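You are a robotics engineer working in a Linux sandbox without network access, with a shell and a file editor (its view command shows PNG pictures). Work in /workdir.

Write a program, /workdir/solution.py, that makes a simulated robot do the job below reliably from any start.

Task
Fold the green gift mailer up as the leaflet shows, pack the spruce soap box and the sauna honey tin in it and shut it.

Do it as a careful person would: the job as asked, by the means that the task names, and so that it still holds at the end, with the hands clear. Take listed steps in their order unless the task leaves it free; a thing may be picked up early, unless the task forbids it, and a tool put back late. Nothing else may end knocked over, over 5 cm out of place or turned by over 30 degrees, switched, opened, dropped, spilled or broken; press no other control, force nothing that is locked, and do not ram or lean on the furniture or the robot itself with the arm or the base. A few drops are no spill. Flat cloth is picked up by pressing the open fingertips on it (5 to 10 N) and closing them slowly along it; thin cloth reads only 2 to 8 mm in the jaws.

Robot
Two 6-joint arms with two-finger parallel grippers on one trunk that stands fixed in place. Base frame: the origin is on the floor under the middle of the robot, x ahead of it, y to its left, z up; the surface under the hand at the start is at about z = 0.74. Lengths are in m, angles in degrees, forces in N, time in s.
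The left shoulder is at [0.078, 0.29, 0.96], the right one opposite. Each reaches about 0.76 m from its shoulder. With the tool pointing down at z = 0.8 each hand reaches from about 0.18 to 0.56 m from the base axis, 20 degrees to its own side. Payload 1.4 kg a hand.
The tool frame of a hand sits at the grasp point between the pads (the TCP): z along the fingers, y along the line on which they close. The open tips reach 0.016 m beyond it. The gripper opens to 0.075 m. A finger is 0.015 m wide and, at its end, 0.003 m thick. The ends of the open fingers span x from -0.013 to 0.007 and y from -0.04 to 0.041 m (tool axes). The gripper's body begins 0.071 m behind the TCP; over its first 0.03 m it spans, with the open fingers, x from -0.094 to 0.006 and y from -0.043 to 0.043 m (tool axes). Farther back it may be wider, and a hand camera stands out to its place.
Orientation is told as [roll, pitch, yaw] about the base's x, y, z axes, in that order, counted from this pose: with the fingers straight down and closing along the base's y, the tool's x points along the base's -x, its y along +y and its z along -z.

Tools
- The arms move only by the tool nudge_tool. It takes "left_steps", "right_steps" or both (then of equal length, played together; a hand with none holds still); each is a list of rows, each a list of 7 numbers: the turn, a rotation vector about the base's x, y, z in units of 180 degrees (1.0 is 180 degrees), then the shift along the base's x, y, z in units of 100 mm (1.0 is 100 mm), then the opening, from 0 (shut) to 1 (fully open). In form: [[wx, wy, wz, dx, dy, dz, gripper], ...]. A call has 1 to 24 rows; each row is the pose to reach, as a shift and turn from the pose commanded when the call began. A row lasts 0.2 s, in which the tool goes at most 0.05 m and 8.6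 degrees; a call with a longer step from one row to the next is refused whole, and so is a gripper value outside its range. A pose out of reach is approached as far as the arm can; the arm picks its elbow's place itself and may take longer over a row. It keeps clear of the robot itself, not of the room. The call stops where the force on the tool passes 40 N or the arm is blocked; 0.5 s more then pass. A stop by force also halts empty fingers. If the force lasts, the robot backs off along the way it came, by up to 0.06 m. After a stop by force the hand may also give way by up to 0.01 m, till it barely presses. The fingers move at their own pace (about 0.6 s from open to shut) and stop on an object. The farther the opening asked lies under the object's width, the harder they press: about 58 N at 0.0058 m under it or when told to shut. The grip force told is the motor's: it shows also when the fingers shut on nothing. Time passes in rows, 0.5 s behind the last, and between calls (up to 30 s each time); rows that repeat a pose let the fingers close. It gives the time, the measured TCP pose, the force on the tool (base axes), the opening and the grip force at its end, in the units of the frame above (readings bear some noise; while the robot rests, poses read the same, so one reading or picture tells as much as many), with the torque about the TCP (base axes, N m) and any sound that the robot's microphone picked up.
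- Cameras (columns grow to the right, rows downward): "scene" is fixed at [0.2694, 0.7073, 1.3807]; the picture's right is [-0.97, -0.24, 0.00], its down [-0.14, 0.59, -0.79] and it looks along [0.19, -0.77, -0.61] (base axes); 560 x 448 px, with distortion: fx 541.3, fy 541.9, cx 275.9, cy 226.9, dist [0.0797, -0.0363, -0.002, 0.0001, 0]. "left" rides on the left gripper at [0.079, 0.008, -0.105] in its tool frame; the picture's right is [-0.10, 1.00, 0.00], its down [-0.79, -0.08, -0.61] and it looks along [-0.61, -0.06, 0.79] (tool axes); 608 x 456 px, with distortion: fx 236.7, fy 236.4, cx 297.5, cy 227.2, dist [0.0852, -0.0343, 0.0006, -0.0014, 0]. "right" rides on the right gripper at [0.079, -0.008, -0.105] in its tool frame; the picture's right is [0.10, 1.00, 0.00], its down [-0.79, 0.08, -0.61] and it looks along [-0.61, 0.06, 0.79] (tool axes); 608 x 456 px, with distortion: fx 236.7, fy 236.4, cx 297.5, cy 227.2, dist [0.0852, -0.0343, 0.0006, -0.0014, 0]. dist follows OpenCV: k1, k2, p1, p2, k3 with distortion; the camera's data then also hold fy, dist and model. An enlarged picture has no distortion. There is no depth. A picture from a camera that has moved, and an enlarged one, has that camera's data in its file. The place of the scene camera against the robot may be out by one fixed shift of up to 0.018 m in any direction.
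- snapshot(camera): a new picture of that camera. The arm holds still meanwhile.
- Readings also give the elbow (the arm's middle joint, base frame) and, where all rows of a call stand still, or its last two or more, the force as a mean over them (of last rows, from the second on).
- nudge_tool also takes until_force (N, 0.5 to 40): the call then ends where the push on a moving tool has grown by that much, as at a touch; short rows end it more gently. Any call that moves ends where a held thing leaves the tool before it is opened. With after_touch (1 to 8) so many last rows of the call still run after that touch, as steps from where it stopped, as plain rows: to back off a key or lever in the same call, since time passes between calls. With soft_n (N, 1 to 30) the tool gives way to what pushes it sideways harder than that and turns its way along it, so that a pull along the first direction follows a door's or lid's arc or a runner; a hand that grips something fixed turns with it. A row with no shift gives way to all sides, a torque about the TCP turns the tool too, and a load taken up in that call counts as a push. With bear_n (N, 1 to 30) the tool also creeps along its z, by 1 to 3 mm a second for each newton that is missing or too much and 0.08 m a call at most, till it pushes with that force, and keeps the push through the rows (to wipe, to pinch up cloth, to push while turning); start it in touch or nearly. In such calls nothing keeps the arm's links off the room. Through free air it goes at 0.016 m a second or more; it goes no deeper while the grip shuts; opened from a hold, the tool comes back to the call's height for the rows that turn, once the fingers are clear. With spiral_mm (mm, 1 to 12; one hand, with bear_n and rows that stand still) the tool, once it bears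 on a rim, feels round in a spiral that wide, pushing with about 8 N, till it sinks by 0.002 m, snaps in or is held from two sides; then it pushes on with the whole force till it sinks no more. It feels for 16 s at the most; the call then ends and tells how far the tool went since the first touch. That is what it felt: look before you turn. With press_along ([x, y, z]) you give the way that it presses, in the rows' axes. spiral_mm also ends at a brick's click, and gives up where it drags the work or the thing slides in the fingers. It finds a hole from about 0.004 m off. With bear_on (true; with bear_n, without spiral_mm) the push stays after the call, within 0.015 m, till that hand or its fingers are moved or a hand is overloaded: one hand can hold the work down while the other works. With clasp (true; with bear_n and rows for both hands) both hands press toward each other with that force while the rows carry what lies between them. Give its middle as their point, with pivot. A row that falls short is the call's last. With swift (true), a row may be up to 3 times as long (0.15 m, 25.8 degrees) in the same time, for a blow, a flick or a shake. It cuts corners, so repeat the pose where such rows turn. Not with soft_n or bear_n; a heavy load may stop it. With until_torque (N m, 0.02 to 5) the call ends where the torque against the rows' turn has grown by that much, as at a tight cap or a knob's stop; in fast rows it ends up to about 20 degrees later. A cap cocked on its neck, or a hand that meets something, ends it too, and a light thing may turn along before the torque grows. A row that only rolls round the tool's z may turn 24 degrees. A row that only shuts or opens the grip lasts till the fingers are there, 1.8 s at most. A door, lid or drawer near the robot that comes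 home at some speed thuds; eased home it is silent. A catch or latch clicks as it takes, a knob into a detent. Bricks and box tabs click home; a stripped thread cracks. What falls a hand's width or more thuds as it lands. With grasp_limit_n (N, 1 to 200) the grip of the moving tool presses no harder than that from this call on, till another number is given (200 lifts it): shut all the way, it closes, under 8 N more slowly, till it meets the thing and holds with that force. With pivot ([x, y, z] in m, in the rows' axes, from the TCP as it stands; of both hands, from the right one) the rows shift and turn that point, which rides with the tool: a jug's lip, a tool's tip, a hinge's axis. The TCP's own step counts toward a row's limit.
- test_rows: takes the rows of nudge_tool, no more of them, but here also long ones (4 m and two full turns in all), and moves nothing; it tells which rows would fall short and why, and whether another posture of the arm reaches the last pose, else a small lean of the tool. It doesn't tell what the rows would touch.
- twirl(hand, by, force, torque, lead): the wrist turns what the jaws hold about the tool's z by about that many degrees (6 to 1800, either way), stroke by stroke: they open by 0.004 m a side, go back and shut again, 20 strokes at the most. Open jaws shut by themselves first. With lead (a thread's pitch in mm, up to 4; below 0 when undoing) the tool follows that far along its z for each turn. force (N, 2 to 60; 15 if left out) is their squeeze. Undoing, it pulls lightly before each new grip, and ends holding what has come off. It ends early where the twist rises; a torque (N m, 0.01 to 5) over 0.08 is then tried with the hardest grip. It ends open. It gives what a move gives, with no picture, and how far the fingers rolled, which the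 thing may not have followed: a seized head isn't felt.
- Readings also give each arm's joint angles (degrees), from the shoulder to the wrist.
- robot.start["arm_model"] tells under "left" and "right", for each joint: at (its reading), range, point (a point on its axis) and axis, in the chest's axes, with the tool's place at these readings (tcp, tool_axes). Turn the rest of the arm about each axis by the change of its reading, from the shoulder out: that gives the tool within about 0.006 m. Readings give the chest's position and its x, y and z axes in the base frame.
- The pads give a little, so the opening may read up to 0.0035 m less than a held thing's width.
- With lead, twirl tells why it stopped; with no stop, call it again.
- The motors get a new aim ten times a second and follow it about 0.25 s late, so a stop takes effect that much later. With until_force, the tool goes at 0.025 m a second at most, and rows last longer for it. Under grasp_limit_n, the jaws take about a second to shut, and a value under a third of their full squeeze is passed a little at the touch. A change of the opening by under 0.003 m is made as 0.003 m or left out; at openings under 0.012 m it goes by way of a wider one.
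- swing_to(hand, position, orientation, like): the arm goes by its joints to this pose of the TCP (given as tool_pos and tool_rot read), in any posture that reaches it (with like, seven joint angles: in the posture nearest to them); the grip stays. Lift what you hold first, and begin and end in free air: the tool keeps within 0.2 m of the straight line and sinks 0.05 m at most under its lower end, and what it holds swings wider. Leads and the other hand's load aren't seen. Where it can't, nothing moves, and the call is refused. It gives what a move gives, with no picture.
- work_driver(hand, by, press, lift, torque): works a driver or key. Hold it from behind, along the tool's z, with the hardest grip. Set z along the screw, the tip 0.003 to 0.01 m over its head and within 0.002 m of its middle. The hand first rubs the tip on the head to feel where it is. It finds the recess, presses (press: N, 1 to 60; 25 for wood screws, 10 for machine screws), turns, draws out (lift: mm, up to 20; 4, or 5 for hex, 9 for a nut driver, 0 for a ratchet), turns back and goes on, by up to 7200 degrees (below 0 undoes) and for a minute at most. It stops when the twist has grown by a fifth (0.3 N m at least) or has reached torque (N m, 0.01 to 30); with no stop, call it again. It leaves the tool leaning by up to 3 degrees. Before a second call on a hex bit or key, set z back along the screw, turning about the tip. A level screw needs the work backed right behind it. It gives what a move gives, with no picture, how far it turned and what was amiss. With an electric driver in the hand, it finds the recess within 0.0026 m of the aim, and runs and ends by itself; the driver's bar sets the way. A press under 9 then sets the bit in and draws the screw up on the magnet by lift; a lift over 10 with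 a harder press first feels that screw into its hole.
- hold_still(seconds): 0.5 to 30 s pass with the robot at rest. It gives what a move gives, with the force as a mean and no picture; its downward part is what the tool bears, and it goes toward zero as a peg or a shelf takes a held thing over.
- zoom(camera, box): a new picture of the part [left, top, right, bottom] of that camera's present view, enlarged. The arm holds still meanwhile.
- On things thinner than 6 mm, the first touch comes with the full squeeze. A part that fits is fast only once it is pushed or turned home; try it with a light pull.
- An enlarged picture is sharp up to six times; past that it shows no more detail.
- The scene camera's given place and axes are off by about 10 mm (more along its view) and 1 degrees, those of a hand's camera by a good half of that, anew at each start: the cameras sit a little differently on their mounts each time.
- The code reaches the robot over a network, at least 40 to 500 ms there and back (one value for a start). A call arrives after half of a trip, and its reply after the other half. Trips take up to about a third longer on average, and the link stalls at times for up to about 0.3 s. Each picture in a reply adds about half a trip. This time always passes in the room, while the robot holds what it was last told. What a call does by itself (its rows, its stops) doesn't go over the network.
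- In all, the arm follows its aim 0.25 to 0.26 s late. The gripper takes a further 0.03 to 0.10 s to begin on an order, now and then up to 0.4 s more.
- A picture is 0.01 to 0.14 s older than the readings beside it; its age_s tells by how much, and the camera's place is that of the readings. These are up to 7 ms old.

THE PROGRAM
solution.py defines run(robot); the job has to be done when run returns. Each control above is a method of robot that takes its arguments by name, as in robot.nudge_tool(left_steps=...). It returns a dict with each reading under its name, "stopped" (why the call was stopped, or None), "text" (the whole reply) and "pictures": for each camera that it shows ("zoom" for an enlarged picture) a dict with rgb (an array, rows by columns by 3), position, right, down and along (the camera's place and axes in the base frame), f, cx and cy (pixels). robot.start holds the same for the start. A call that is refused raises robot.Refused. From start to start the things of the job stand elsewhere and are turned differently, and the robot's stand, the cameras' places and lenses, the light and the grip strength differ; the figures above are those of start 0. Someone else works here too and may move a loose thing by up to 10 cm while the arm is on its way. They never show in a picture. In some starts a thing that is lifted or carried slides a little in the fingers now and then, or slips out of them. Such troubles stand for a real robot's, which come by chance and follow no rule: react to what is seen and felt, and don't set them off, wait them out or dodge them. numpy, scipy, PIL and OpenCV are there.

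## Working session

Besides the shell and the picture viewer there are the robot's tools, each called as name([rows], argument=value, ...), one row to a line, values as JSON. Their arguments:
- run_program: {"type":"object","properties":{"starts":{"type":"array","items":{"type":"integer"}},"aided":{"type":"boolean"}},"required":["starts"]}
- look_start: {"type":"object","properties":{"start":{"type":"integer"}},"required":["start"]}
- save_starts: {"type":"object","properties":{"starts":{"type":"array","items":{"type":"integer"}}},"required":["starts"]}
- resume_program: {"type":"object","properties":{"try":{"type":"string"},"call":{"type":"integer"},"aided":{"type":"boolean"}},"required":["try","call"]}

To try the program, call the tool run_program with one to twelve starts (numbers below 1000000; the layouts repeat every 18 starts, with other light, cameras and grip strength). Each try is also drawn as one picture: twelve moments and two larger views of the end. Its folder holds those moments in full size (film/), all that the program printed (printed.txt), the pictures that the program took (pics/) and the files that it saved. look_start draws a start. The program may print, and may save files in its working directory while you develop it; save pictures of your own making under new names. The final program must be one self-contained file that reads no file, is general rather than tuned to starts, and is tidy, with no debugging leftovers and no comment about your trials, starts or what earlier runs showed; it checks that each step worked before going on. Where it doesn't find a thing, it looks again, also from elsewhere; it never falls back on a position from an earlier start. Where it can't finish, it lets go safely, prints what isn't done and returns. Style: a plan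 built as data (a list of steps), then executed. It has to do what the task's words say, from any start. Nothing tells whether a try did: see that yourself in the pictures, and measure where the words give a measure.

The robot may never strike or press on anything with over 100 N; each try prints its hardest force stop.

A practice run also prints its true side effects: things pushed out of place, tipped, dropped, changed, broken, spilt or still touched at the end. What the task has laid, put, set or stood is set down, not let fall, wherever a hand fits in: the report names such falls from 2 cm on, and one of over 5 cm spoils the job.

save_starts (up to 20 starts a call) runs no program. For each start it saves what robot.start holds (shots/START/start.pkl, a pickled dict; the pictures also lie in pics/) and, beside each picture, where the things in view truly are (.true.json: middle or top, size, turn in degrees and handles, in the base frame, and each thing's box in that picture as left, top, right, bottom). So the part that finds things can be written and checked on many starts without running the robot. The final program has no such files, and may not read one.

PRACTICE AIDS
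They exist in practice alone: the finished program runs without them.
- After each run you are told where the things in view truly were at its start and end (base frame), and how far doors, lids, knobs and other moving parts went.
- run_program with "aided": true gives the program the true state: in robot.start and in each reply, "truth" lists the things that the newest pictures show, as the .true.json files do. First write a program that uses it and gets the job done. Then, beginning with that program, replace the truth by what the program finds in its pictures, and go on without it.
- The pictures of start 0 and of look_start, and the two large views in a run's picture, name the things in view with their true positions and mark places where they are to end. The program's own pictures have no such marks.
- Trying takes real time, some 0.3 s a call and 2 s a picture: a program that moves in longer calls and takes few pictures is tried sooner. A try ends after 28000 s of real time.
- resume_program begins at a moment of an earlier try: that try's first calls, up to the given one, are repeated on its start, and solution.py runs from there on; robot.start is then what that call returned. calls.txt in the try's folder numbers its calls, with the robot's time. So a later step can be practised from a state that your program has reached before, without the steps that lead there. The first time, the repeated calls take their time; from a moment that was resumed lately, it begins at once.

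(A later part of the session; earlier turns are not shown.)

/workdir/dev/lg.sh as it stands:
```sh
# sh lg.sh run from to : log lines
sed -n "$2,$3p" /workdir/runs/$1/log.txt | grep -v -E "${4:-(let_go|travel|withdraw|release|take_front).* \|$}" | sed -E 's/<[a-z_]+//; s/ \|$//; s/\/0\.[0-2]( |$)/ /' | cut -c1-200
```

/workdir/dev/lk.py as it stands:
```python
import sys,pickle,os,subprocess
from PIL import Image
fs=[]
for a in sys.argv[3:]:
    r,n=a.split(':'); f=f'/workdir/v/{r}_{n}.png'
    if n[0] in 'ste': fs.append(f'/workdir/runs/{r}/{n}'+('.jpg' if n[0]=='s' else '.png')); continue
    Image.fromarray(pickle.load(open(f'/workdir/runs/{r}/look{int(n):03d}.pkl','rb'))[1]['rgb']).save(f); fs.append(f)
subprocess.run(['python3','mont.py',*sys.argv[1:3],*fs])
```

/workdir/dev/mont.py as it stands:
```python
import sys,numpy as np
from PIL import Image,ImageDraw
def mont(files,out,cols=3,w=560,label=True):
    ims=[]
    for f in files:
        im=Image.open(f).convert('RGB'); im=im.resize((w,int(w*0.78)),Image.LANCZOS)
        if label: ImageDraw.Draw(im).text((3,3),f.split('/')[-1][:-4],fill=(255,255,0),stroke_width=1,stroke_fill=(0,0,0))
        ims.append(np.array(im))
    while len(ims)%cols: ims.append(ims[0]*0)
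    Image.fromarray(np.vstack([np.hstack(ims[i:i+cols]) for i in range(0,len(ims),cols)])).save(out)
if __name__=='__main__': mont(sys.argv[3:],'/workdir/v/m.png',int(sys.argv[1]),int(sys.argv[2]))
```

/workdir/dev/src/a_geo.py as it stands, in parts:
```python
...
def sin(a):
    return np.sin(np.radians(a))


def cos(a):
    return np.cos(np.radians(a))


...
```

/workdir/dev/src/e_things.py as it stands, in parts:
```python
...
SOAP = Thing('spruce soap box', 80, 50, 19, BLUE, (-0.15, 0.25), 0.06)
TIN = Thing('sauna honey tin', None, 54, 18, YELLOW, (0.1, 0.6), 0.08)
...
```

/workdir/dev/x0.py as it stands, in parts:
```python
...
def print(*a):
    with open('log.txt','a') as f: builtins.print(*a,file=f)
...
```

View /workdir/v/m.png

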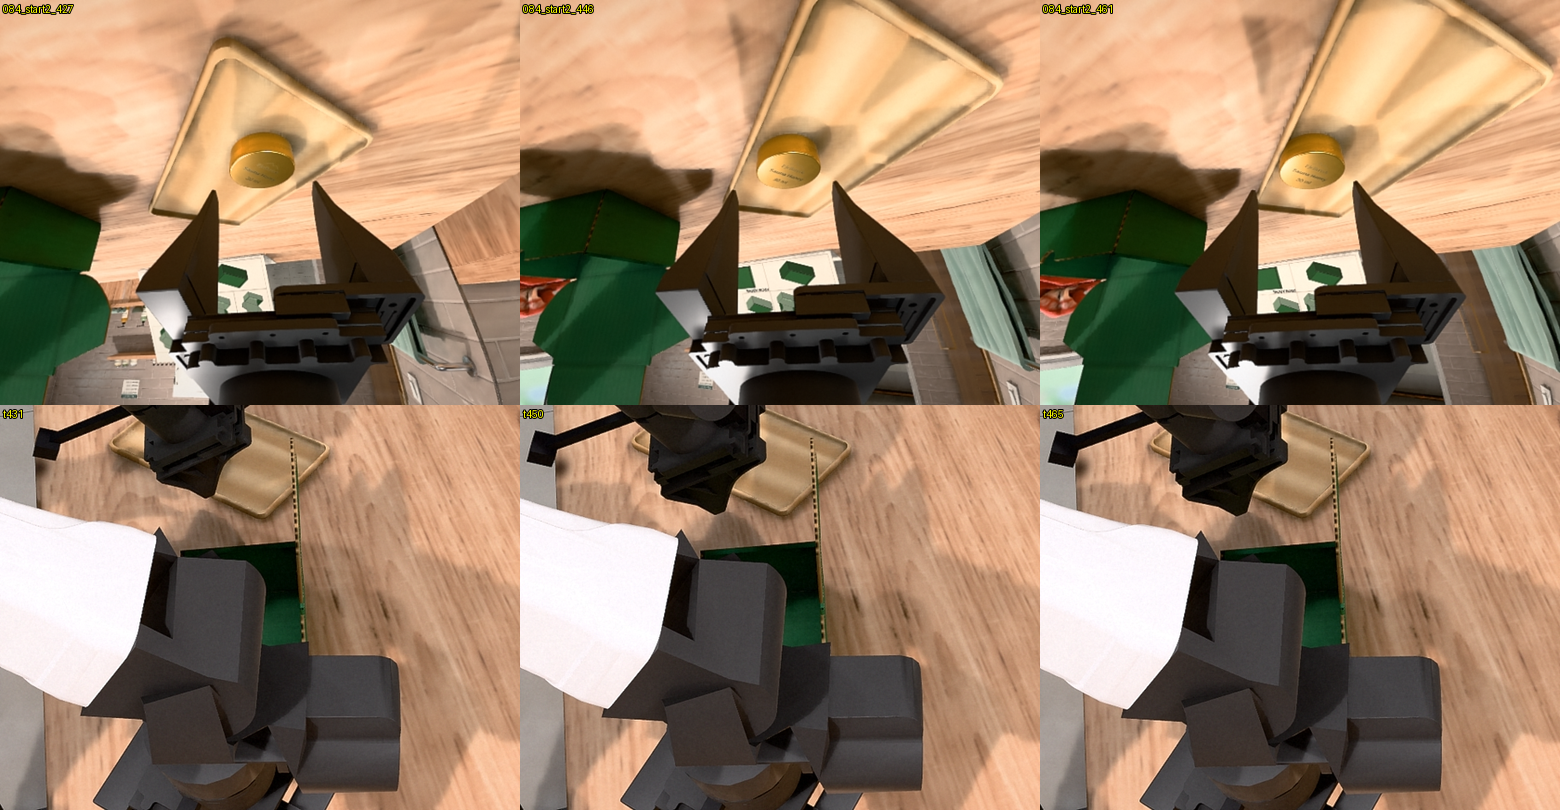

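```bash
cd /workdir/dev && cat src/e_things.py; sh lg.sh 084_start6 362 420
```

```text
# ---------------------------------------------------------------- the things to pack, and their tray
BLUE, YELLOW = 0, 1


def tints(view):
    """How blue and how yellow each pixel is beside the table; the mailer counts as neither."""
    r, g, b = cv2.split(np.log(cv2.GaussianBlur(view.rgb, (0, 0), 0.8) + 6))
    blue, yellow = b - g, g - r - 0.9 * (b - g)
    wood = (view.bright > 110) & (r - g > 0.15)
    mailer = cv2.morphologyEx((view.greenness > 0.1).astype(np.uint8), cv2.MORPH_OPEN, np.ones((5, 5))) > 0
    return [np.where(mailer, -0.3, tint - (np.median(tint[wood]) if wood.sum() > 5000 else usual)).astype(np.float32)
            for tint, usual in ((blue, -0.25), (yellow, -0.05))]


class Thing:
    """A flat thing, round if it has no length, that is told by its outline in one of the tints."""

    def __init__(self, name, length, width, height, tint, span, contrast):
        self.name, self.width, self.height, self.round = name, width, height, length is None
        self.tint, self.span, self.contrast = tint, span, contrast
        if self.round:
            self.outward = np.array([heading(a) for a in range(0, 360, 15)])
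            self.rim = self.outward * width / 2
        else:
            self.outward = np.repeat([U, V, -U, -V], 6, 0)
            along = np.cross(UP, self.outward) * np.tile(np.linspace(-0.8, 0.8, 6), 4)[:, None]
            self.rim = (self.outward + along) * vec(length, width, 0) / 2

    def shade(self, view):
        return np.clip(tints(view)[self.tint], *self.span)

    def spot(self, views, near=None):
        """Roughly where its top lies in (view, camera) pairs, or None."""
        cell, margin, top = 3.0, 50, TABLE + 3 + self.height
        x0, x1, y0, y1 = (180, 700, -400, 480) if near is None else np.repeat(near[:2], 2) + (-120, 120, -120, 120)
        x, y = np.mgrid[x0 - margin * cell:x1 + margin * cell:cell, y0 - margin * cell:y1 + margin * cell:cell]
        total, count = np.zeros(x.shape), np.zeros(x.shape)
        for view, eye in views:
            points = eye.inv(np.dstack([x, y, np.full(x.shape, top)]))
            lit = np.where((view.bright > 50) | (view.greenness > 0.1), self.shade(view), np.nan)
            values = sample(lit, view.project(points))
            weight = np.isfinite(values) * (points[..., 2] > 50) * (300 / np.linalg.norm(points, axis=2)) ** 2
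            total, count = total + np.nan_to_num(values) * weight, count + weight
        total, count = (cv2.GaussianBlur(a, (0, 0), 0.8) for a in (total, count))
        plan = np.where(count > 0.05, total / np.maximum(count, 0.05), np.nan).astype(np.float32)

        def shifted(by):
            i, j = np.round(by[:2] / cell).astype(int) + margin
            return plan[i:i + len(x) - 2 * margin, j:j + x.shape[1] - 2 * margin]

        best, place = self.contrast, None
        for yaw in range(0, 1 if self.round else 180, 6):
            R = turn(UP, yaw)
            steps = np.nan_to_num([shifted(R @ (p - 6 * n)) - shifted(R @ (p + 10 * n))
                                   for p, n in zip(self.rim, self.outward)])
            score = np.sort(steps, 0)[3:12].mean(0)
            i, j = np.add(np.unravel_index(score.argmax(), score.shape), margin)
            if score.max() > best:
                best, place = score.max(), on_table(x[i, j], y[i, j], yaw, top)
        return place

    def lies_in(self, view, eye, box):
        """Whether its top is seen on the green floor of the box at a place."""
        u, v = np.mgrid[-44:45:2, -70:71:2]
        points = eye.inv(box(np.dstack([u, v, np.full(u.shape, CARD + self.height)])))
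        r, g, b = cv2.split(sample(cv2.GaussianBlur(view.rgb, (0, 0), 1.5), view.project(points)))
        its = (r > np.maximum(0.85 * g, 23)) & ((b < 0.62 * g) == (self.tint == YELLOW))
        area = 4 * cv2.morphologyEx(its.astype(np.uint8), cv2.MORPH_OPEN, np.ones((4, 4))).sum()
        return area > 0.4 * cv2.contourArea(np.float32(self.rim[:, :2]))

    def fit(self, view, eye, place):
        """Fits its outline in one view, beginning at a place of its top. Gives that place, or None."""
        shade, first, top = self.shade(view), vec(*place.t[:2], place.yaw), place.t[2]
        x = first.copy()
        for reach in (14, 8, 4):
            seen = eye.inv @ on_table(*x, top)
            facing = np.sum(seen(self.rim) * (self.outward @ seen.R.T), 1) < 0
            rim = self.rim - np.outer(facing, UP) * self.height * (1 if self.round else 0.5)
            pixels = view.project(seen(rim))
            way = view.project(seen(rim + np.cross(UP, self.outward))) - pixels
            normals = way[:, ::-1] * (-1, 1) / np.linalg.norm(way, axis=1, keepdims=True)
            offsets = np.arange(-reach - 2, reach + 2.1, 0.5)
            lines = sample(shade, pixels[:, None] + normals[:, None] * offsets[:, None])
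            drop = np.nan_to_num(lines[:, :-8] + lines[:, 2:-6] - lines[:, 6:-2] - lines[:, 8:]) / 2
            found = drop.max(1) > self.contrast
            edges = pixels + normals * offsets[4:-4][drop.argmax(1)][:, None]

            def misses(x):
                off = np.sum((view.project((eye.inv @ on_table(*x, top))(rim)) - edges) * normals, 1)
                return np.r_[np.where(facing, off / 3, off)[found], (x - first) / (30, 30, 20)]

            x = least_squares(misses, x, loss='soft_l1').x
        return on_table(*x, top) if np.sum(np.abs(misses(x)[:-3]) < 2.5) > len(rim) / 2 else None


SOAP = Thing('spruce soap box', 80, 50, 19, BLUE, (-0.15, 0.25), 0.06)
TIN = Thing('sauna honey tin', None, 54, 18, YELLOW, (0.1, 0.6), 0.08)
TRAY = Thing('tray', 220, 130, 6, YELLOW, (0.0, 0.16), 0.03)
380 hold_front r -60,-35,30 e-5,-3,-4 F-1,-3,27 g2/58.6
382  look l 0.88 d9,-7,3 W387,-68,-9 L=-2/-1
384 fold_wing l 77,112,106 e-3,-2,-1 F4,0,-1 g14 
385 fold_wing l 41,110,105 e0,-3,-2 F4,3,-1 g28 | lw=14 L=5
386 push_on l 25,101,110 e-1,-4,-2 F6,3,-2 g43 | lw=41
387 push_on l 16,87,114 e-2,-6,2 F1,2,-1 g56 | lw=70
388 push_on l 14,73,113 e-3,-7,5 F4,2,-1 g56/0.4 | lw=96 L=1
389 fold_wing l 39,52,111 e5,-3,4 F-6,1,1 g56/1.4 | B=89 lw=141 L=-4
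390 fold_wing l 54,48,105 e1,1,-2 F3,1,2 g6/13.1 | lw=172 L=0
391 fold_wing l 31,96,106 e4,-1,-1 F-5,0,0 g56 | lw=93
== ckpt 20 call 392 t=481.5 fold the left wing of the lid | B=89 F=90 lbe=90 lfe=90 li=100 lo=90 lt=80 lw=93 L=0 rbe=90 rfe=90 ri=101 ro=90 rt=80 rw=91 390,-67,1,-8,0
394  look l 0.85 d-1,2,-3 W388,-69,-8 L=-0/nan
396 settle l -13,83,73 e2,-1,1 F-4,1,1 g0/44.6
397 settle l -14,84,70 e2,-1,-2 F4,0,-1 g0/44.4
398 settle l -14,84,71 e3,-1,-2 F3,-1,-1 g0/44.5
399 pin l -15,85,67 e2,-1,0 F0,0,2 g0/44.3
400 pin l -15,86,60 e2,1,-6 F-1,0,20 g0/44.6 | li=95 lt=86
401 pin l -16,86,60 e1,1,-6 F-1,1,21 g0/44.4 | li=89 lt=91
402 pin l -17,86,58 e0,1,-8 F0,0,23 g0/44.4 | li=86 lt=94
406 bend_tuck r 50,13,190 e-4,1,-1 F-5,-3,-2 g43 
407 bend_tuck r 51,12,190 e-4,0,0 F-2,-1,0 g3/13.8 | L=2 T=-2
408 bend_tuck r 59,10,170 e-3,-2,2 F-1,0,3 g3/14.4 | L=-8 T=88
409 bend_tuck r 41,13,183 e-3,1,1 F2,1,-1 g20 | L=-0 T=42 M(393,-66,0,-7,0)
410 bend_tuck r 40,13,183 e-3,1,1 F1,3,0 g42 
412  look r 0.77 d-3,2,3 W391,-69,-8 L=-0/-0 T=42/42
== ckpt 21 call 413 t=509.4 fold the tuck flap | B=89 F=90 lbe=90 lfe=90 li=86 lo=90 lt=94 lw=93 L=-0 rbe=90 rfe=90 ri=101 ro=90 rt=80 rw=91 T=42 393,-66,0,-7,0
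414 shut r 38,16,201 e-3,-4,0 F4,2,0 g39 
415 shut r -35,14,125 e-6,-6,-1 F-1,0,5 g39/0.5 | B=91 L=41 T=94
416 push_on r -29,14,117 e-4,-6,-1 F-5,-4,5 g39/0.8 | L=43 T=112
417 push_on r -34,14,108 e-5,-6,-1 F-2,-1,5 g39/1.1 | L=49
418 push_on r -38,15,98 e-8,-5,-2 F-3,-1,5 g39/0.8 | L=55
419 push_on r -40,15,91 e-11,-5,-3 F-4,0,4 g39/0.8 | L=59
420 push_on r -41,15,85 e-15,-5,-5 F-3,0,4 g39/1.2 | L=63
421 push_on r -40,15,81 e-16,-5,-5 F-4,-1,3 g39/1.7 | L=66 T=116
422 push_on r -40,15,78 e-14,-5,-5 F-4,-1,4 g39/1.3
423 push_on r -40,15,73 e-13,-5,-4 F-2,-1,3 g39/1.1 | L=69
424 push_on r -40,15,68 e-10,-5,-3 F-5,-4,6 g39/1.9 | B=89 L=73
425 shut r -59,19,71 e-3,-1,0 F2,3,-2 g43 | B=91 L=68 T=104
426 shut r -65,18,73 e-1,-2,1 F3,0,-2 g43/1.1
427 shut r -70,18,57 e-4,-2,-1 F0,0,3 g43/0.5 | L=79 T=99
428 shut r -62,21,50 e4,1,6 F-4,-4,15 g43/2.5 | B=88 L=84 T=94
429 shut r -59,21,48 e7,1,8 F-8,-7,21 g43/4.1 | B=85 L=87 T=91
430 withdraw r -109,-10,101 e-2,4,2 F1,1,0 g43 | B=90 L=83 T=96
434 shut r -90,-128,123 e0,2,3 F1,1,1 g43 
436  look r 0.94 d1,-2,-3 W390,-67,-7 L=84/82 T=95/96
Trouble in the step "shut the lid": the lid has not stayed shut.
```

```bash
cd /workdir/dev && sh lg.sh 084_start16 335 423
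```

```text
351 take_front l -51,31,35 e4,-1,0 F1,0,1 g2/50.7 | M(444,-85,1,-6,0)
352 hold_front l -48,32,35 e7,0,1 F3,-2,-1 g2/51.0 | M(420,-56,1,-5,0) SOAP(427,-90,12,-10,0) TIN(416,-24,11,-105,0)
353 hold_front l -51,35,31 e4,3,-4 F-3,1,24 g2/50.9
355  look r 1.00 d-15,-3,4 W400,-68,-8 L=2/-0
358  look r 1.00 d-1,1,1 W402,-68,-8 L=1/-0
360 fold_wing r 72,-117,106 e-8,-2,-1 F4,1,-1 g14 
361 fold_wing r 34,-112,106 e-7,0,-1 F4,-3,-2 g28 | F=90 L=6 rw=17
362 push_on r 25,-104,110 e-8,1,1 F5,-3,-3 g43 | rw=34
363 push_on r 19,-90,111 e-8,3,2 F5,-2,-2 g56 | rw=64
364 push_on r 16,-77,112 e-9,4,3 F3,-2,0 g56 | L=1 rw=96
365 fold_wing r 31,-57,108 e-4,-2,1 F-6,-2,1 g57/0.9 | L=-2 rw=137
366 fold_wing r 48,-50,106 e-5,-3,-1 F3,-1,2 g6/11.9 | L=1 rw=172
367 fold_wing r 25,-98,106 e-3,-2,-1 F-5,0,0 g56 | L=-1 rw=93
== ckpt 19 call 368 t=429.0 fold the right wing of the lid | B=89 F=90 lbe=90 lfe=90 li=100 lo=90 lt=80 L=-1 rbe=88 rfe=90 ri=100 ro=90 rt=80 rw=93 420,-56,1,-5,0
373  look r 0.80 d13,3,1 W393,-70,-10 B=88/90
377 hold_front r -64,-36,28 e-9,-4,-5 F-1,-5,26 g2/50.6
379  look l 0.79 d4,-1,2 W388,-69,-10 L=-2/-1
381 fold_wing l 82,114,106 e2,0,-1 F6,0,-1 g14 
382 fold_wing l 42,113,105 e0,0,-2 F7,2,0 g28 | lw=15 L=6
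383 push_on l 26,103,110 e0,-2,0 F5,2,-2 g43 | lw=43
384 push_on l 14,90,112 e-2,-4,1 F5,2,-2 g56 | lw=72
385 push_on l 15,76,115 e-2,-4,6 F0,1,0 g56 | lw=95 L=1
386 fold_wing l 39,54,109 e5,-1,2 F-6,1,2 g56 | lw=141 L=-4
387 fold_wing l 55,49,106 e2,2,-1 F-1,3,2 g6/12.0 | lw=172 L=1
388 fold_wing l 30,100,106 e3,3,-1 F-5,-1,0 g56 | lw=93
== ckpt 20 call 389 t=458.2 fold the left wing of the lid | B=89 F=90 lbe=90 lfe=90 li=100 lo=90 lt=80 lw=93 L=1 rbe=88 rfe=90 ri=100 ro=90 rt=80 rw=93 420,-56,1,-5,0
391  look l 0.88 d-4,2,-2 W393,-70,-9 L=1/nan
393 settle l -12,86,72 e3,1,0 F-4,1,1 g0/37.1
394 settle l -13,86,71 e3,2,-1 F3,0,-1 g0/37.3
395 settle l -14,84,71 e4,1,-2 F3,0,-2 g0/36.7
396 pin l -15,85,66 e3,2,0 F-4,1,3 g0/37.3
397 pin l -15,86,60 e3,4,-5 F-2,1,18 g0/37.0 | li=86 lt=95
398 pin l -16,87,59 e2,4,-6 F-2,0,23 g0/37.1
402 bend_tuck r 65,-35,201 e14,-47,10 F3,-14,14 g44/3.2 | lw=98 L=4 T=-4 M(438,-45,7,6,5) SOAP(450,-76,21,1,5) TIN(428,-13,15,-95,5)
403 bend_tuck r 59,-43,200 e9,-55,9 F2,-14,13 g0/10.8 | lw=95 L=12 T=5
Trouble in the step "fold the tuck flap": the tuck flap is not in the jaws.
405 let_go r 53,-43,198 e4,-51,9 F1,-16,14 g30/2.1 | L=9
406 withdraw r 47,-9,228 e0,-6,1 F-1,-1,-1 g30 | L=-0 T=1 M(438,-44,0,6,0) SOAP(451,-76,11,1,0)
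407 release l -13,93,67 e5,0,0 F3,0,-2 g0/37.1 | lw=93
411  look l 0.88 d1,-8,-1 W414,-59,4 L=3/-0
413 settle l -13,85,71 e2,0,-1 F4,0,-2 g0/37.3
414 settle l -13,85,72 e3,0,-1 F4,0,-2 g0/37.5
415 pin l -14,86,66 e3,2,-1 F-2,1,1 g0/37.1
416 pin l -14,88,60 e3,3,-6 F-3,1,21 g0/37.1
418 bend_tuck r 72,-33,203 e24,-45,13 F1,-16,14 g44/3.3 | lw=97 T=-4 M(454,-30,8,18,5) SOAP(472,-57,22,13,5) TIN(437,-1,16,-82,5)
419 bend_tuck r 70,-39,204 e23,-51,14 F1,-16,14 g0/25.9 | lw=93 L=10 T=4
Trouble in the step "fold the tuck flap": the tuck flap is not in the jaws.
421 let_go r 64,-38,202 e15,-50,13 F3,-14,15 g30/2.4 | L=6
422 withdraw r 47,-5,228 e-1,-5,1 F-5,-2,-4 g30 | L=0 T=1 M(454,-31,0,18,0) SOAP(471,-59,11,13,0)
427  look l 0.87 d3,-5,0 W430,-48,16 L=3/0
429 settle l -16,89,71 e-1,4,-1 F3,-2,-2 g0/37.2
430 settle l -8,79,75 e6,-2,3 F-2,3,1 g0/36.9
431 settle l -18,87,69 e1,2,-2 F3,-1,-2 g0/37.4
432 settle l -14,84,71 e3,0,-1 F-1,1,-1 g0/37.5
433 pin l -14,84,67 e3,1,0 F0,1,2 g0/37.1
434 pin l -15,87,60 e2,3,-5 F-1,3,21 g0/36.7
435 pin l -15,87,59 e2,4,-6 F-2,4,23 g0/36.9
437 bend_tuck r 50,15,190 e2,3,0 F-6,-2,-2 g44 
438 bend_tuck r 44,13,185 e-4,1,-5 F6,3,2 g0/9.9
Trouble in the step "fold the tuck flap": the tuck flap is not in the jaws.
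   ! None ['row 3 (row 3: joint 4 at its end (1 is at the shoulder); short by 0.021 m and 4.0 degrees)']
441 withdraw r 71,-8,211 e23,-7,-16 F-7,-1,-5 g30 | L=-3
FAILED 21 fold the tuck flap
```

```bash
cd /workdir/dev && for s in 1 3 4 5 7 10 15; do echo "# $s"; grep -E "^[0-9]+ (shut|withdraw<shut)" ../runs/084_start$s/log.txt | tail -4 | cut -c1-120; done; grep -E "SOAP|TIN" ../runs/084_start6/log.txt | tail -3 | cut -c1-200; ls ../runs/084_start6 | grep -E "^(t|look4[3-9])" | tr '\n' ' '; python3 lk.py 2 700 084_start6:436 084_start6:t437
```

```text
# 1
408 shut r -74,15,38 e-8,-5,-6 F-2,-1,7 g42/0.6 | B=91 L=92 T=88
409 shut r -73,15,35 e-7,-5,-5 F-16,-8,24 g42/0.5 |
410 withdraw<shut r -110,-11,100 e-2,3,0 F1,2,-1 g42/0.1 |
414 shut r -89,-130,120 e1,0,0 F1,0,0 g42/0.1 |
# 3
456 shut r -73,18,39 e-7,-2,-5 F0,0,3 g42/0.3 | L=89 T=91
457 shut r -76,17,33 e-10,-3,-7 F-3,-3,12 g42/1.6 | L=92 T=88
458 withdraw<shut r -110,-9,101 e-2,5,2 F1,0,0 g42/0.0 |
462 shut r -89,-129,124 e1,1,4 F0,1,1 g42/0.1 |
# 4
433 shut r -71,17,41 e-5,-3,-3 F1,0,4 g43/1.2 | L=90 T=90
434 shut r -71,17,37 e-5,-3,-3 F-3,-3,12 g44/1.9 |
435 withdraw<shut r -108,-12,101 e-1,2,1 F3,2,-1 g43/0.1 |
439 shut r -90,-130,123 e0,0,3 F-1,1,0 g43/0.0 |
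# 5
450 shut r -72,18,41 e-6,-2,-3 F-1,1,4 g43/1.4 | L=88 T=92
451 shut r -75,17,34 e-9,-3,-6 F-2,-2,11 g43/2.2 | L=91 T=88
452 withdraw<shut r -109,-10,102 e-2,4,3 F1,2,-1 g43/0.2 |
456 shut r -89,-129,124 e1,1,4 F0,1,1 g43/0.1 |
# 7
399 shut r -73,17,38 e-7,-3,-6 F1,0,3 g42/0.8 | L=91 T=89
400 shut r -73,17,34 e-7,-3,-6 F-6,-4,15 g42/1.3 |
401 withdraw<shut r -109,-9,101 e-1,5,2 F2,2,-1 g42/0.0 |
405 shut r -91,-128,123 e-1,2,3 F0,1,1 g42/0.1 |
# 10
402 shut r -70,15,38 e-4,-5,-6 F0,0,4 g43/0.3 | L=90 T=90
403 shut r -71,15,33 e-5,-5,-7 F-8,-4,17 g43/1.5 | L=92 T=88
404 withdraw<shut r -108,-9,101 e0,5,1 F1,2,0 g43/0.0 |
408 shut r -87,-132,122 e3,-2,2 F0,0,0 g43/0.1 |
# 15
405 shut r -74,16,40 e-8,-4,-4 F1,0,3 g42/0.6 | L=89 T=91
406 shut r -76,15,34 e-10,-5,-6 F-2,-3,12 g43/1.6 | L=92 T=88
407 withdraw<shut r -110,-10,101 e-2,4,2 F2,1,0 g42/0.0 |
411 shut r -90,-130,124 e0,0,4 F1,1,1 g42/0.2 |
464 shut r -22,14,134 e7,-6,8 F-3,-3,8 g40/3.6 | L=29 T=80 M(418,-63,0,6,0) TIN(410,-33,11,103,0)
485  look r 0.94 d-32,-1,0 W416,-64,4 L=41/41 T=75/79 | SOAP(409,-95,11,5,0)
525 shut r -39,18,97 e25,-2,25 F-6,-4,10 g41/1.5 | L=54 T=91 M(434,-60,0,14,0) SOAP(429,-93,11,13,0) TIN(421,-31,11,111,0)
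look436.pkl look445.pkl look456.pkl look459.pkl look485.pkl look488.pkl look497.pkl t437.png t442.png t489.png t494.png t539.png t544.png 
```

View /workdir/v/m.png

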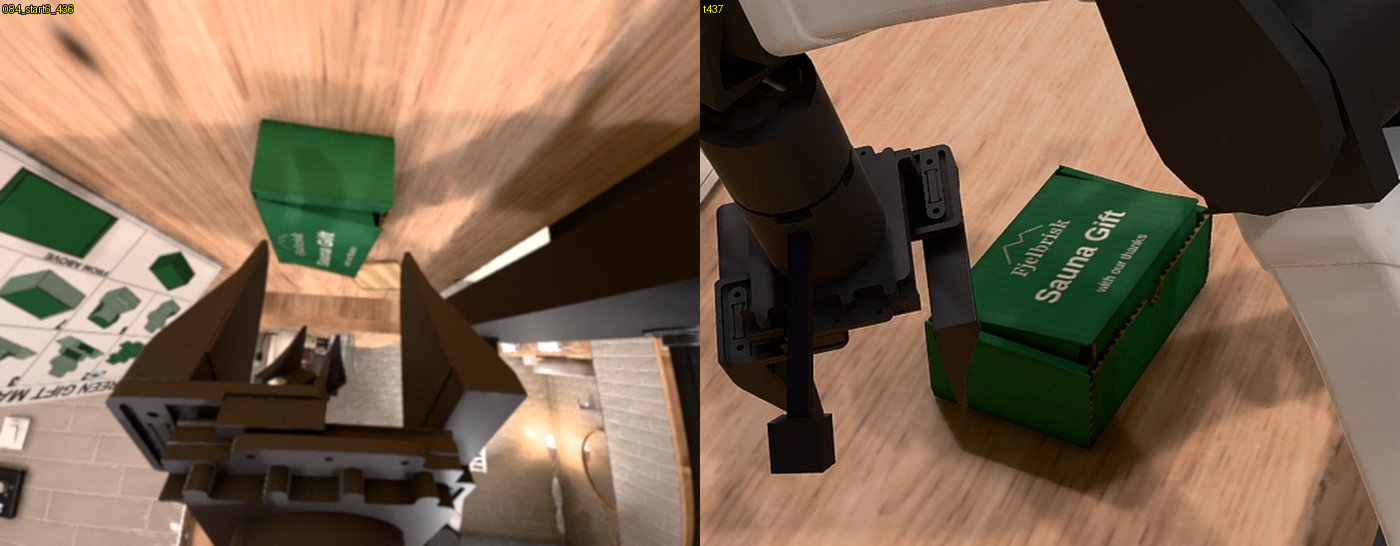

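```bash
cd /workdir/dev && grep -n "ckpt 15" ../runs/084_start6/log.txt | cut -c1-20; awk '/ckpt 15/{p=1} /ckpt 16/{p=0} p' ../runs/084_start6/log.txt | cut -c1-150 | grep -E "SOAP|find|pick|pack" | head -30
cat > inbox.py <<'E'
import sys,re,glob,numpy as np
for p in sys.argv[1:]:
  for d in sorted(glob.glob(f'/workdir/runs/{p}*')):
    S={}; o=''
    for l in open(d+'/log.txt'):
        for k,v in re.findall(r'(M|SOAP|TIN)\(([-\d,]+)\)',l): S[k]=np.array(eval(v),float)
        m=re.match(r'== ckpt (16|17|21) ',l)
        if m:
            a=np.radians(S['M'][3])
            for k in {'16':['SOAP'],'17':['TIN'],'21':['SOAP','TIN']}[m[1]]:
                x,y=(S[k]-S['M'])[:2]; o+=f" {m[1]}:{k} {x*np.cos(a)+y*np.sin(a):.0f},{-x*np.sin(a)+y*np.cos(a):.0f}"+(f",{(S[k][3]-S['M'][3]+90)%180-90:.0f}°" if k=='SOAP' else '')
    if o: print(d[14:],o)
E
python3 inbox.py 081 084
```

```text
285:== ckpt 15 call 
305 release<pack l -54,31,36 e1,-1,1 F0,0,-1 g40/0.0 |
309  find spruce 307,233,22 312,234,23 |
310 pick<pack l -150,306,38 e-4,-1,1 F0,1,1 g74/0.1 |
311  find spruce 306,231,22 312,234,23 |
312 pick<pack l -145,306,17 e1,-1,-1 F0,0,2 g74/0.0 |
313 pick<pack l -143,306,8 e2,-1,-1 F0,1,2 g74/0.0 |
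314 pick<pack l -142,307,7 e4,0,-2 F0,0,1 g50/14.0 |
315 pack l -25,122,98 e5,-3,0 F1,0,-2 g50/13.4 | SOAP(394,30,102,-6,23)
317 pack l -22,-38,99 e2,-3,0 F-4,4,-1 g50/13.8 | SOAP(375,-123,102,-5,22)
319 pack l -5,-32,37 e1,3,-1 F0,0,1 g50/14.0 | M(410,-96,0,-7,0) SOAP(395,-122,41,-13,30)
320 pack l -4,-33,29 e2,2,-1 F0,0,2 g50/13.8 | SOAP(396,-123,33,-13,30)
321 pack l -1,-35,26 e5,0,4 F-3,0,9 g50/14.6 | M(413,-98,0,-6,0)
322 pack l -1,-35,27 e5,0,6 F-2,0,1 g59/0.1 | SOAP(399,-127,11,-7,0)
323 pack l -33,-38,126 e3,-3,-1 F1,-1,-2 g59/0.0 |
327 packed<pack l -33,129,130 e1,-1,-2 F3,-2,0 g73/0.0 |
081_start0  16:SOAP 4,-31,2° 17:TIN -5,36 21:SOAP 5,-33,1° 21:TIN -3,34
081_start10  16:SOAP -1,-32,0° 17:TIN -3,35 21:SOAP -0,-33,-1° 21:TIN -2,34
081_start11  16:SOAP 4,-35,0° 17:TIN -9,32 21:SOAP 1,-35,-2° 21:TIN -9,32
081_start14  16:SOAP 1,-32,0° 17:TIN -5,33 21:SOAP -4,-32,-1° 21:TIN -8,33
081_start17  16:SOAP 7,-30,0° 17:TIN -3,37 21:SOAP 10,-32,1° 21:TIN -1,36
081_start8  16:SOAP 5,-32,-1° 17:TIN -4,33 21:SOAP 6,-32,-1° 21:TIN -4,34
081_start9  16:SOAP 2,-32,0° 17:TIN -8,34 21:SOAP 1,-30,3° 21:TIN -9,35
084_start1  16:SOAP 5,-36,-1° 17:TIN -4,28 21:SOAP 4,-35,-1° 21:TIN -6,30
084_start10  16:SOAP -3,-34,-4° 17:TIN -1,35 21:SOAP 1,-33,-1° 21:TIN -0,36
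084_start15  16:SOAP 6,-30,1° 17:TIN -5,34 21:SOAP 11,-33,1° 21:TIN -0,31
084_start16  16:SOAP 12,-30,-6° 17:TIN -4,33
084_start2  16:SOAP 12,-34,1°
084_start3  16:SOAP 7,-30,1° 17:TIN -4,35 21:SOAP 13,-30,2° 21:TIN -0,36
084_start4  16:SOAP 6,-32,-2° 17:TIN -5,34 21:SOAP 7,-29,1° 21:TIN -7,35
084_start5  16:SOAP 4,-34,-1° 17:TIN -3,31 21:SOAP 5,-33,0° 21:TIN -3,32
084_start6  16:SOAP -11,-30,-1° 17:TIN -4,30 21:SOAP -12,-34,-2° 21:TIN -3,29
084_start7  16:SOAP 13,-35,-1° 17:TIN -5,31 21:SOAP 13,-34,-1° 21:TIN -5,33
```

```bash
cd /workdir/dev && sh lg.sh 084_start3 368 382; sh lg.sh 084_start5 345 358; echo; sh lg.sh 084_start4 9 50 xxx; sed -n 150,213p src/a_geo.py
```

```text
385 hold_front r -60,-36,28 e-5,-4,-5 F-2,-6,25 g2/56.2
387  look l 0.90 d1,-1,3 W384,-71,-9 L=-0/-1
389 fold_wing l 74,115,107 e-6,0,0 F6,0,-1 g14 
390 fold_wing l 37,112,106 e-5,-1,-1 F8,2,0 g28 | lw=19
391 push_on l 25,104,108 e-6,-1,-2 F5,2,-2 g43 | F=91 lw=44
392 push_on l 19,91,115 e-6,-2,3 F0,3,-1 g56 | lw=67 L=4
393 push_on l 16,78,113 e-6,-2,4 F3,3,0 g56 | F=89 lw=93 L=1
394 fold_wing l 34,55,110 e-1,0,3 F-6,2,2 g56/0.8 | B=89 lw=135 L=-3
395 fold_wing l 47,51,103 e-6,4,-4 F-4,1,0 g34/8.3
396 fold_wing l 26,100,107 e-2,3,0 F-5,1,0 g56 | lw=75
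Trouble in the step "fold the left wing of the lid": the left wing has not come round to the lid.
359 hold_front l -54,32,36 e1,0,0 F3,-2,-1 g2/50.5 | M(372,-61,1,-6,0) SOAP(371,-95,12,-8,0) TIN(372,-30,11,11,0)
360 hold_front l -54,34,33 e1,2,-3 F-3,0,22 g2/50.1
362  look r 1.04 d1,-2,1 W386,-68,-8 L=3/7
364 fold_wing r 73,-115,107 e-7,0,0 F3,-1,-1 g13 
365 fold_wing r 36,-112,107 e-5,1,0 F5,-3,-1 g28 | B=91 L=12 rw=16
366 push_on r 25,-104,110 e-7,1,1 F5,-3,-2 g44 | rw=38
367 push_on r 21,-91,112 e-5,3,3 F1,-3,-1 g56 | L=17 rw=56
368 push_on r 26,-84,106 e3,-4,0 F6,-10,1 g56 | rw=66
369 fold_wing r 48,-71,96 e14,-16,-11 F-2,-11,1 g56 | rw=34 M(375,-57,0,-4,0)
370 fold_wing r 53,-49,106 e0,-2,-1 F2,-1,0 g0/25.4
371 fold_wing r 30,-95,108 e2,1,1 F-3,1,1 g56 | M(371,-62,1,-8,1)
372 withdraw r 29,-147,139 e2,-1,-1 F1,1,-1 g56 | L=10
Trouble in the step "fold the right wing of the lid": the right wing has not come round to the lid.

== ckpt 0 call 8 t=6.7 find the mailer and the tray | 296,-153,0,28,0
bench 383,-145,-24 tray 366,176,78
9 travel r -21,-180,137 e-1,0,2 F-1,1,0 g72 
10 travel l 3,132,34 e0,3,1 F-1,0,1 g24 
11  look l 0.87 d1,0,0 W283,-154,27
13 pin l -1,127,6 e-1,1,-1 F1,4,3 g24 
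14 pin l 0,128,4 e0,2,-1 F0,0,13 g24 
15 travel r 21,-129,35 e-2,0,2 F0,0,2 g24 
16  look r 0.82 d3,-2,1 W280,-154,27
18 pin r 26,-128,6 e-2,-2,-1 F-1,0,1 g24 
19 pin r 26,-127,4 e-2,-1,-1 F-1,1,10 g24 
20 drag l -175,34,5 e-17,4,-1 F-6,0,8 g23 r 34,-121,5 e-5,10,0 F-2,3,7 g24/0.1 | M(302,-157,1,26,0)
21 drag l -90,39,3 e13,4,-2 F-1,-2,6 g24 r 57,-176,6 e4,-11,1 F0,1,2 g24/0.0 | M(336,-184,1,15,0)
22 drag l -67,53,3 e-11,-6,-2 F-8,2,8 g23 r 56,-173,5 e2,-3,-1 F0,-2,4 g24/0.1 | M(346,-181,1,11,0)
23 drag l -4,100,1 e13,-2,-4 F-7,-1,8 g23 r 42,-149,5 e3,-4,0 F2,-3,6 g24/0.1 | M(377,-156,1,-2,0)
24 drag l 10,118,0 e10,-8,-5 F-4,-5,12 g23 r 25,-124,5 e-3,2,0 F2,-3,6 g24/0.1 | M(384,-141,0,-6,0)
25 drag l 9,121,0 e9,-5,-6 F-4,-7,16 g24 r 24,-121,5 e-4,5,-1 F0,-4,6 g24/0.2
26 drag l 8,129,0 e8,3,-6 F-1,-8,14 g24 r 24,-117,5 e-4,9,0 F-2,-1,5 g24/0.0 | M(386,-136,1,-6,0)
27 drag l 2,129,5 e-6,0,-2 F-1,0,1 g24 r 23,-118,13 e-1,-1,1 F0,-2,-1 g24/0.0 | M(391,-131,1,-4,0)
28 release l 0,128,11 e-2,-1,-3 F3,-1,-2 g24 
   ! None ['row 2 (row 2: joint 4 at its end (1 is at the shoulder); short by 0.025 m and 2.0 degrees)']
29 withdraw l 1,128,24 e-6,-5,-29 F-2,0,0 g24 
   ! None ['row 1 (row 1: joint 4 at its end (1 is at the shoulder); short by 0.016 m and 1.0 degrees)']
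30 travel l 7,127,33 e67,-53,-102 F0,0,-1 g24 
   ! None ['row 1 (row 1: joint 4 at its end (1 is at the shoulder); short by 0.009 m and 1.0 degrees)']
31 travel l 7,126,53 e67,-54,-82 F-1,-1,-2 g54 
32 release r 22,-121,23 e-1,-2,0 F0,1,-2 g24 
33 withdraw r 18,-123,61 e1,0,-1 F0,0,-1 g24 
34 travel r -19,-182,135 e1,-2,0 F2,2,0 g70 | TRAY(385,199,4,-4,0)
35  look r 0.98 d-51,5,-2 W377,-134,-6 | SOAP(381,153,12,0,0) TIN(388,246,12,-10,0)
37 travel r -21,-178,136 e-1,2,1 F-3,0,0 g70 
38  look r 0.94 d0,-2,1 W376,-133,-5
40 travel r -21,-179,135 e-1,1,0 F1,0,0 g70 
   ! None ['row 1 (row 1: joint 4 at its end (1 is at the shoulder); short by 0.011 m and 2.0 degrees)']
41 travel l 45,112,62 e126,-18,-16 F3,-2,-2 g70 
   ! None ['row 1 (row 1: joint 4 at its end (1 is at the shoulder); short by 0.007 m and 1.0 degrees)']
42 travel l 47,108,67 e128,-22,34 F3,-3,-2 g70 
Trouble in the step "slide the blank there": the left hand does not get to the mailer.
44 let_go l 47,108,65 e0,1,-2 F4,-3,-2 g74 
   ! None ['row 2 (row 2: joint 4 at its end (1 is at the shoulder); short by 0.021 m and 1.0 degrees)']
45 withdraw l 51,107,73 e-6,-8,-56 F3,-2,-2 g74 
46 let_go r -21,-179,134 e-1,1,0 F1,-1,1 g75 

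# ---------------------------------------------------------------- the mailer
CARD = 3.0
LID_HINGE = vec(54, 20, 62.2)


def blank():
    """Panels of the flat blank: name -> (parent, point on the crease, way from the crease, outline).
    The base and the back wall have no parent: either may rise from the table at the crease between them."""
    def box(u0, u1, v):
        return [(u0, -v), (u1, -v), (u1, v), (u0, v)]

    corner = [(252 + 20 * sin(a), 52.5 + 20 * cos(a)) for a in (0, 22.5, 45, 67.5, 90)]
    tuck = [(219, 72.5), *corner, *[(u, -v) for u, v in corner[::-1]], (219, -72.5)]
    notch = [(-114 + 10 * sin(a), 10 * cos(a)) for a in range(0, 181, 45)]
    panels = {'base': (None, (54, 0), -U, box(-54, 54, 88)),
              'front': ('base', (-54, 0), -U, [(-114, -85), (-54, -85), (-54, 85), (-114, 85), *notch]),
              'back': (None, (54, 0), U, box(54, 114.7, 85)),
              'lid': ('back', (114.7, 0), U, box(114.7, 219, 77.5)),
              'tuck': ('lid', (219, 0), U, tuck)}
    ear = [(112, 85), (110.5, 109), (97, 135), (61.5, 135), (57, 130), (56, 85)]
    wing = [(116, 77.5), (118, 90), (124, 101), (134, 111), (146, 121), (159, 130), (192, 130), (210, 77.5)]
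    inner = [(48, 156), (48, 214.5), (36, 214.5), (36, 218.5), (19, 218.5), (19, 214.5)]
    for s, side in NAME.items():
        for name, parent, v, outline in (
                ('front ear', 'front', 85, [(-u, v) for u, v in ear]), ('back ear', 'back', 85, ear),
                ('wing', 'lid', 77.5, wing),
                ('outer', 'base', 88.2, [(-54.5, 88.2), (54.5, 88.2), (54.5, 149.3), (-54.5, 149.3)]),
                ('top', side + ' outer', 149.3, [(-50.5, 149.3), (50.5, 149.3), (50.5, 156), (-50.5, 156)]),
                ('inner', side + ' top', 156, inner + [(-u, v) for u, v in inner[::-1]])):
            panels[f'{side} {name}'] = (parent, (0, s * v), s * V, [(u, s * v) for u, v in outline])
    return panels


PANELS = blank()


def folded(angles):
    """Where each panel has gone from its place in the flat blank, for these crease angles."""
    frames = {}
    for name, (parent, point, way, _) in PANELS.items():
        R, p = turn(np.cross(way, UP), angles.get(name, 0.0)), vec(*point, CARD / 2)
        frames[name] = frames.get(parent, Frame()) @ Frame(R, p - R @ p)
    return frames


def outlines(angles):
    """The panels' outlines at these crease angles."""
    return [frame(np.pad(PANELS[name][3], ((0, 0), (0, 1)))) for name, frame in folded(angles).items()]


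def polar(hinge, way, angle, radius, behind=0.0):
    """The point at a radius on a flap that lay along way from its hinge and has turned up by an angle."""
    return np.asarray(hinge, float) + radius * (way * cos(angle) + UP * sin(angle)) - behind * onward(way, angle)


def onward(way, angle):
    """The direction in which that flap turns on."""
    return UP * cos(angle) - way * sin(angle)


def on_tuck(lid, tuck, radius, behind=0.0):
    """The point at a radius on the tuck flap of the erected box, at these crease angles."""
    return polar(polar(LID_HINGE, U, 90 + lid, 104.3), U, 90 + lid + tuck, radius, behind)
```

```bash
cd /workdir/dev && sed -n 1,150p src/a_geo.py; sh lg.sh 084_start2 9 125 xxx | grep -E "look|M\(|bench" | cut -c1-150
```

```text
import re

import cv2
import numpy as np
from scipy.optimize import least_squares
from scipy.spatial.transform import Rotation

# Lengths are in mm, angles in degrees and forces in N. The mailer's own axes are
# U (from the front wall to the lid), V (to its left) and UP, from the middle of its base.
U, V, UP = np.eye(3)
LEFT, RIGHT = 1, -1
NAME = {LEFT: 'left', RIGHT: 'right'}
TABLE = 740.0
BACKWARD, OUTWARD, FRONTWARD = 0, 90, 180


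def vec(*a):
    return np.array(a, float)


def unit(v):
    return np.asarray(v, float) / np.linalg.norm(v)


def sin(a):
    return np.sin(np.radians(a))


def cos(a):
    return np.cos(np.radians(a))


def heading(a):
    return vec(cos(a), sin(a), 0)


def turn(axis, angle=1.0):
    """Rotation matrix about an axis."""
    return cv2.Rodrigues(np.radians(np.asarray(axis, float) * angle))[0]


def turn_of(R):
    """Rotation vector of a matrix, in degrees."""
    return Rotation.from_matrix(R).as_rotvec(degrees=True)


def attitude(camera, *leans):
    """Tool axes: fingers down and the camera toward a heading, then leant by (heading, angle) pairs."""
    x = heading(camera)
    R = np.column_stack([x, np.cross(-UP, x), -UP])
    for toward, angle in leans:
        R = turn(heading(toward + 90), angle) @ R
    return R


def leaning(hand, camera, *leans):
    """The same with the headings of the left hand, which are mirrored for the right one."""
    return attitude(hand * camera, *[(hand * toward, angle) for toward, angle in leans])


class Frame:
    """A rigid placement."""

    def __init__(self, R=np.eye(3), t=np.zeros(3)):
        self.R, self.t = np.asarray(R, float), np.asarray(t, float)

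    def __call__(self, p):
        return np.asarray(p, float) @ self.R.T + self.t

    def __matmul__(self, other):
        return Frame(self.R @ other.R, self(other.t))

    @property
    def inv(self):
        return Frame(self.R.T, -self.R.T @ self.t)

    @property
    def yaw(self):
        return np.degrees(np.arctan2(self.R[1, 0], self.R[0, 0]))


def on_table(x, y, yaw, z=TABLE):
    return Frame(turn(UP, yaw), vec(x, y, z))


# ---------------------------------------------------------------- the arms
SHOULDER = {LEFT: vec(60, 300, 960), RIGHT: vec(60, -300, 960)}
UPPER_ARM, FOREARM, WRIST, TOOL, TOOL_SIDE, ELBOW_ZERO = 264.0, 252.2, 73.9, 166.4, 43.7, 13.76
JOINT_LOW, JOINT_HIGH = vec(-148, -88, 25, -88, 2, -118), vec(173, 118, 175, 88, 178, 118)
SAG = vec(0, 0.1, 0.06, 0.7, 1.9, 0.8)                      # degrees per N m that the readings miss
DRAG = vec(0.05, 0.22, 0.17, 0.7, 0.62, 0.85)               # degrees by which friction holds a joint back
GIVE = SAG + np.degrees(1 / vec(280, 300, 250, 35, 13, 8))  # degrees per N m in all


def joints(hand, tool):
    """Joint angles that give a tool frame, or None."""
    x, _, z = tool.R.T
    w = tool.t - TOOL * z - TOOL_SIDE * x - SHOULDER[hand]
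    swing = np.degrees(np.arctan2(w[1], w[0]))
    out, across = heading(swing), heading(swing + 90)
    pitch = np.degrees(np.arctan2(z @ out, z[2])) % 360
    r, h = np.hypot(w[0], w[1]) - 20 - WRIST * sin(pitch), w[2] - WRIST * cos(pitch)
    c = (r * r + h * h - UPPER_ARM ** 2 - FOREARM ** 2) / (2 * UPPER_ARM * FOREARM)
    if abs(c) > 1:
        return None
    bend = np.degrees(np.arccos(c))
    q2 = np.degrees(np.arctan2(r, h) - np.arctan2(FOREARM * sin(bend), UPPER_ARM + FOREARM * c))
    x0 = out * cos(pitch) - UP * sin(pitch)
    roll = np.degrees(np.arctan2(x @ np.cross(z, x0), x @ x0))
    side = np.degrees(np.arcsin(np.clip(z @ across, -1, 1)))
    return vec(-hand * swing, q2, bend + ELBOW_ZERO, pitch - q2 - bend - ELBOW_ZERO, 90 + hand * side, -hand * roll)


def arm_at(hand, q):
    """Tool frame, and a point on and the axis of each joint."""
    out, across = heading(-hand * q[0]), heading(90 - hand * q[0])

    def way(a):
        return out * sin(a) + UP * cos(a)

    pitch, side = q[1] + q[2] + q[3], hand * (q[4] - 90)
    p2 = SHOULDER[hand] + 20 * out
    p3 = p2 + UPPER_ARM * way(q[1])
    p4 = p3 + FOREARM * way(q[1] + q[2] - ELBOW_ZERO)
    w = p4 + WRIST * way(pitch)
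    z, x0 = way(pitch) * cos(side) + across * sin(side), way(pitch + 90)
    x = x0 * cos(q[5]) - hand * np.cross(z, x0) * sin(q[5])
    tool = Frame(np.column_stack([x, np.cross(z, x), z]), w + TOOL * z + TOOL_SIDE * x)
    points = np.array([SHOULDER[hand], p2, p3, p4, w, w])
    return tool, points, np.array([-hand * UP, across, across, across, -hand * x0, -hand * z])


def ease(hand, tool):
    """How far a tool frame keeps the joints from their limits, and the hand from the robot's body."""
    q = joints(hand, tool)
    corners = tool([(x, y, z) for x, w, z in ((-94, 50, -85), (6, 60, -70), (102, 22, -116)) for y in (-w, w)])
    stand = np.linalg.norm(np.maximum(corners[:, ::2] - (134, 844), 0), axis=1).min() - 36
    shoulder = np.linalg.norm((corners - SHOULDER[hand])[:, :2], axis=1).min() - 45
    return -99.0 if q is None else min((q - JOINT_LOW).min(), (JOINT_HIGH - q).min(), min(stand, shoulder) / 1.5)


def loaded(hand, tool, at, force):
    """The command that makes the soft arm push with a force at a point while the tool stays where it is."""
    q = joints(hand, tool)
    if q is None:
        return tool
    _, points, axes = arm_at(hand, q)
    return arm_at(hand, q + GIVE * (np.cross(axes, at - points) @ force) / 1000)[0]


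bench 376,-155,-22 tray 420,194,132
11  look l 0.82 d-1,-1,-1 W311,-147,1
17  look r 0.78 d2,1,1 W311,-148,1
22 drag l -108,107,3 e-9,2,-3 F-6,0,7 g24 r 14,-122,5 e-3,4,-1 F-1,-1,6 g24/0.0 | M(312,-142,1,-3,0)
23 drag l -65,118,2 e6,4,-4 F-6,1,5 g24 r 17,-125,5 e-5,2,0 F-2,0,4 g24/0.1 | M(326,-143,0,-8,0)
24 drag l -51,120,1 e-8,-2,-5 F-9,0,13 g24 r 21,-126,4 e-5,1,-1 F-4,1,10 g24/0.1 | M(333,-144,1,-10,0)
25 drag l -14,128,1 e14,2,-5 F-8,1,7 g24 r 34,-130,5 e6,-4,-1 F0,0,1 g24/0.0 | M(352,-146,0,-16,0)
28 drag l -10,126,7 e3,0,1 F-6,2,1 g24 r 35,-129,10 e2,0,-1 F-1,1,-3 g24/0.2 | M(355,-146,1,-16,0)
36  look r 0.93 d0,1,-1 W364,-150,-18
41  look l 0.83 d2,1,1 W363,-151,-18
47  look r 0.85 d0,1,0 W363,-151,-17
55 drag l -37,132,2 e-6,6,-4 F-6,-4,11 g24 r 22,-120,5 e-5,5,-1 F-1,-1,7 g24/0.1 | M(358,-142,1,-18,0)
66  look r 0.89 d5,-6,-1 W368,-145,-20
71  look l 0.83 d2,0,0 W368,-145,-20
77  look r 0.85 d0,1,0 W367,-145,-19
95  look r 0.90 d6,-6,-1 W368,-145,-20
100  look l 0.84 d1,1,0 W368,-145,-20
105  look r 0.76 d1,2,0 W367,-147,-20
113 drag l -25,129,2 e5,3,-3 F-8,2,7 g24 r 23,-121,4 e-4,4,-1 F-1,-1,10 g24/0.1 | M(362,-142,1,-20,0)
117 drag l -26,126,7 e-3,1,-2 F-5,4,0 g24 r 23,-122,12 e-2,1,1 F-1,-1,-2 g24/0.1 | M(364,-147,1,-20,0)
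124  look r 0.94 d3,-4,0 W373,-150,-22
127  look r 0.91 d1,1,2 W372,-152,-21
```

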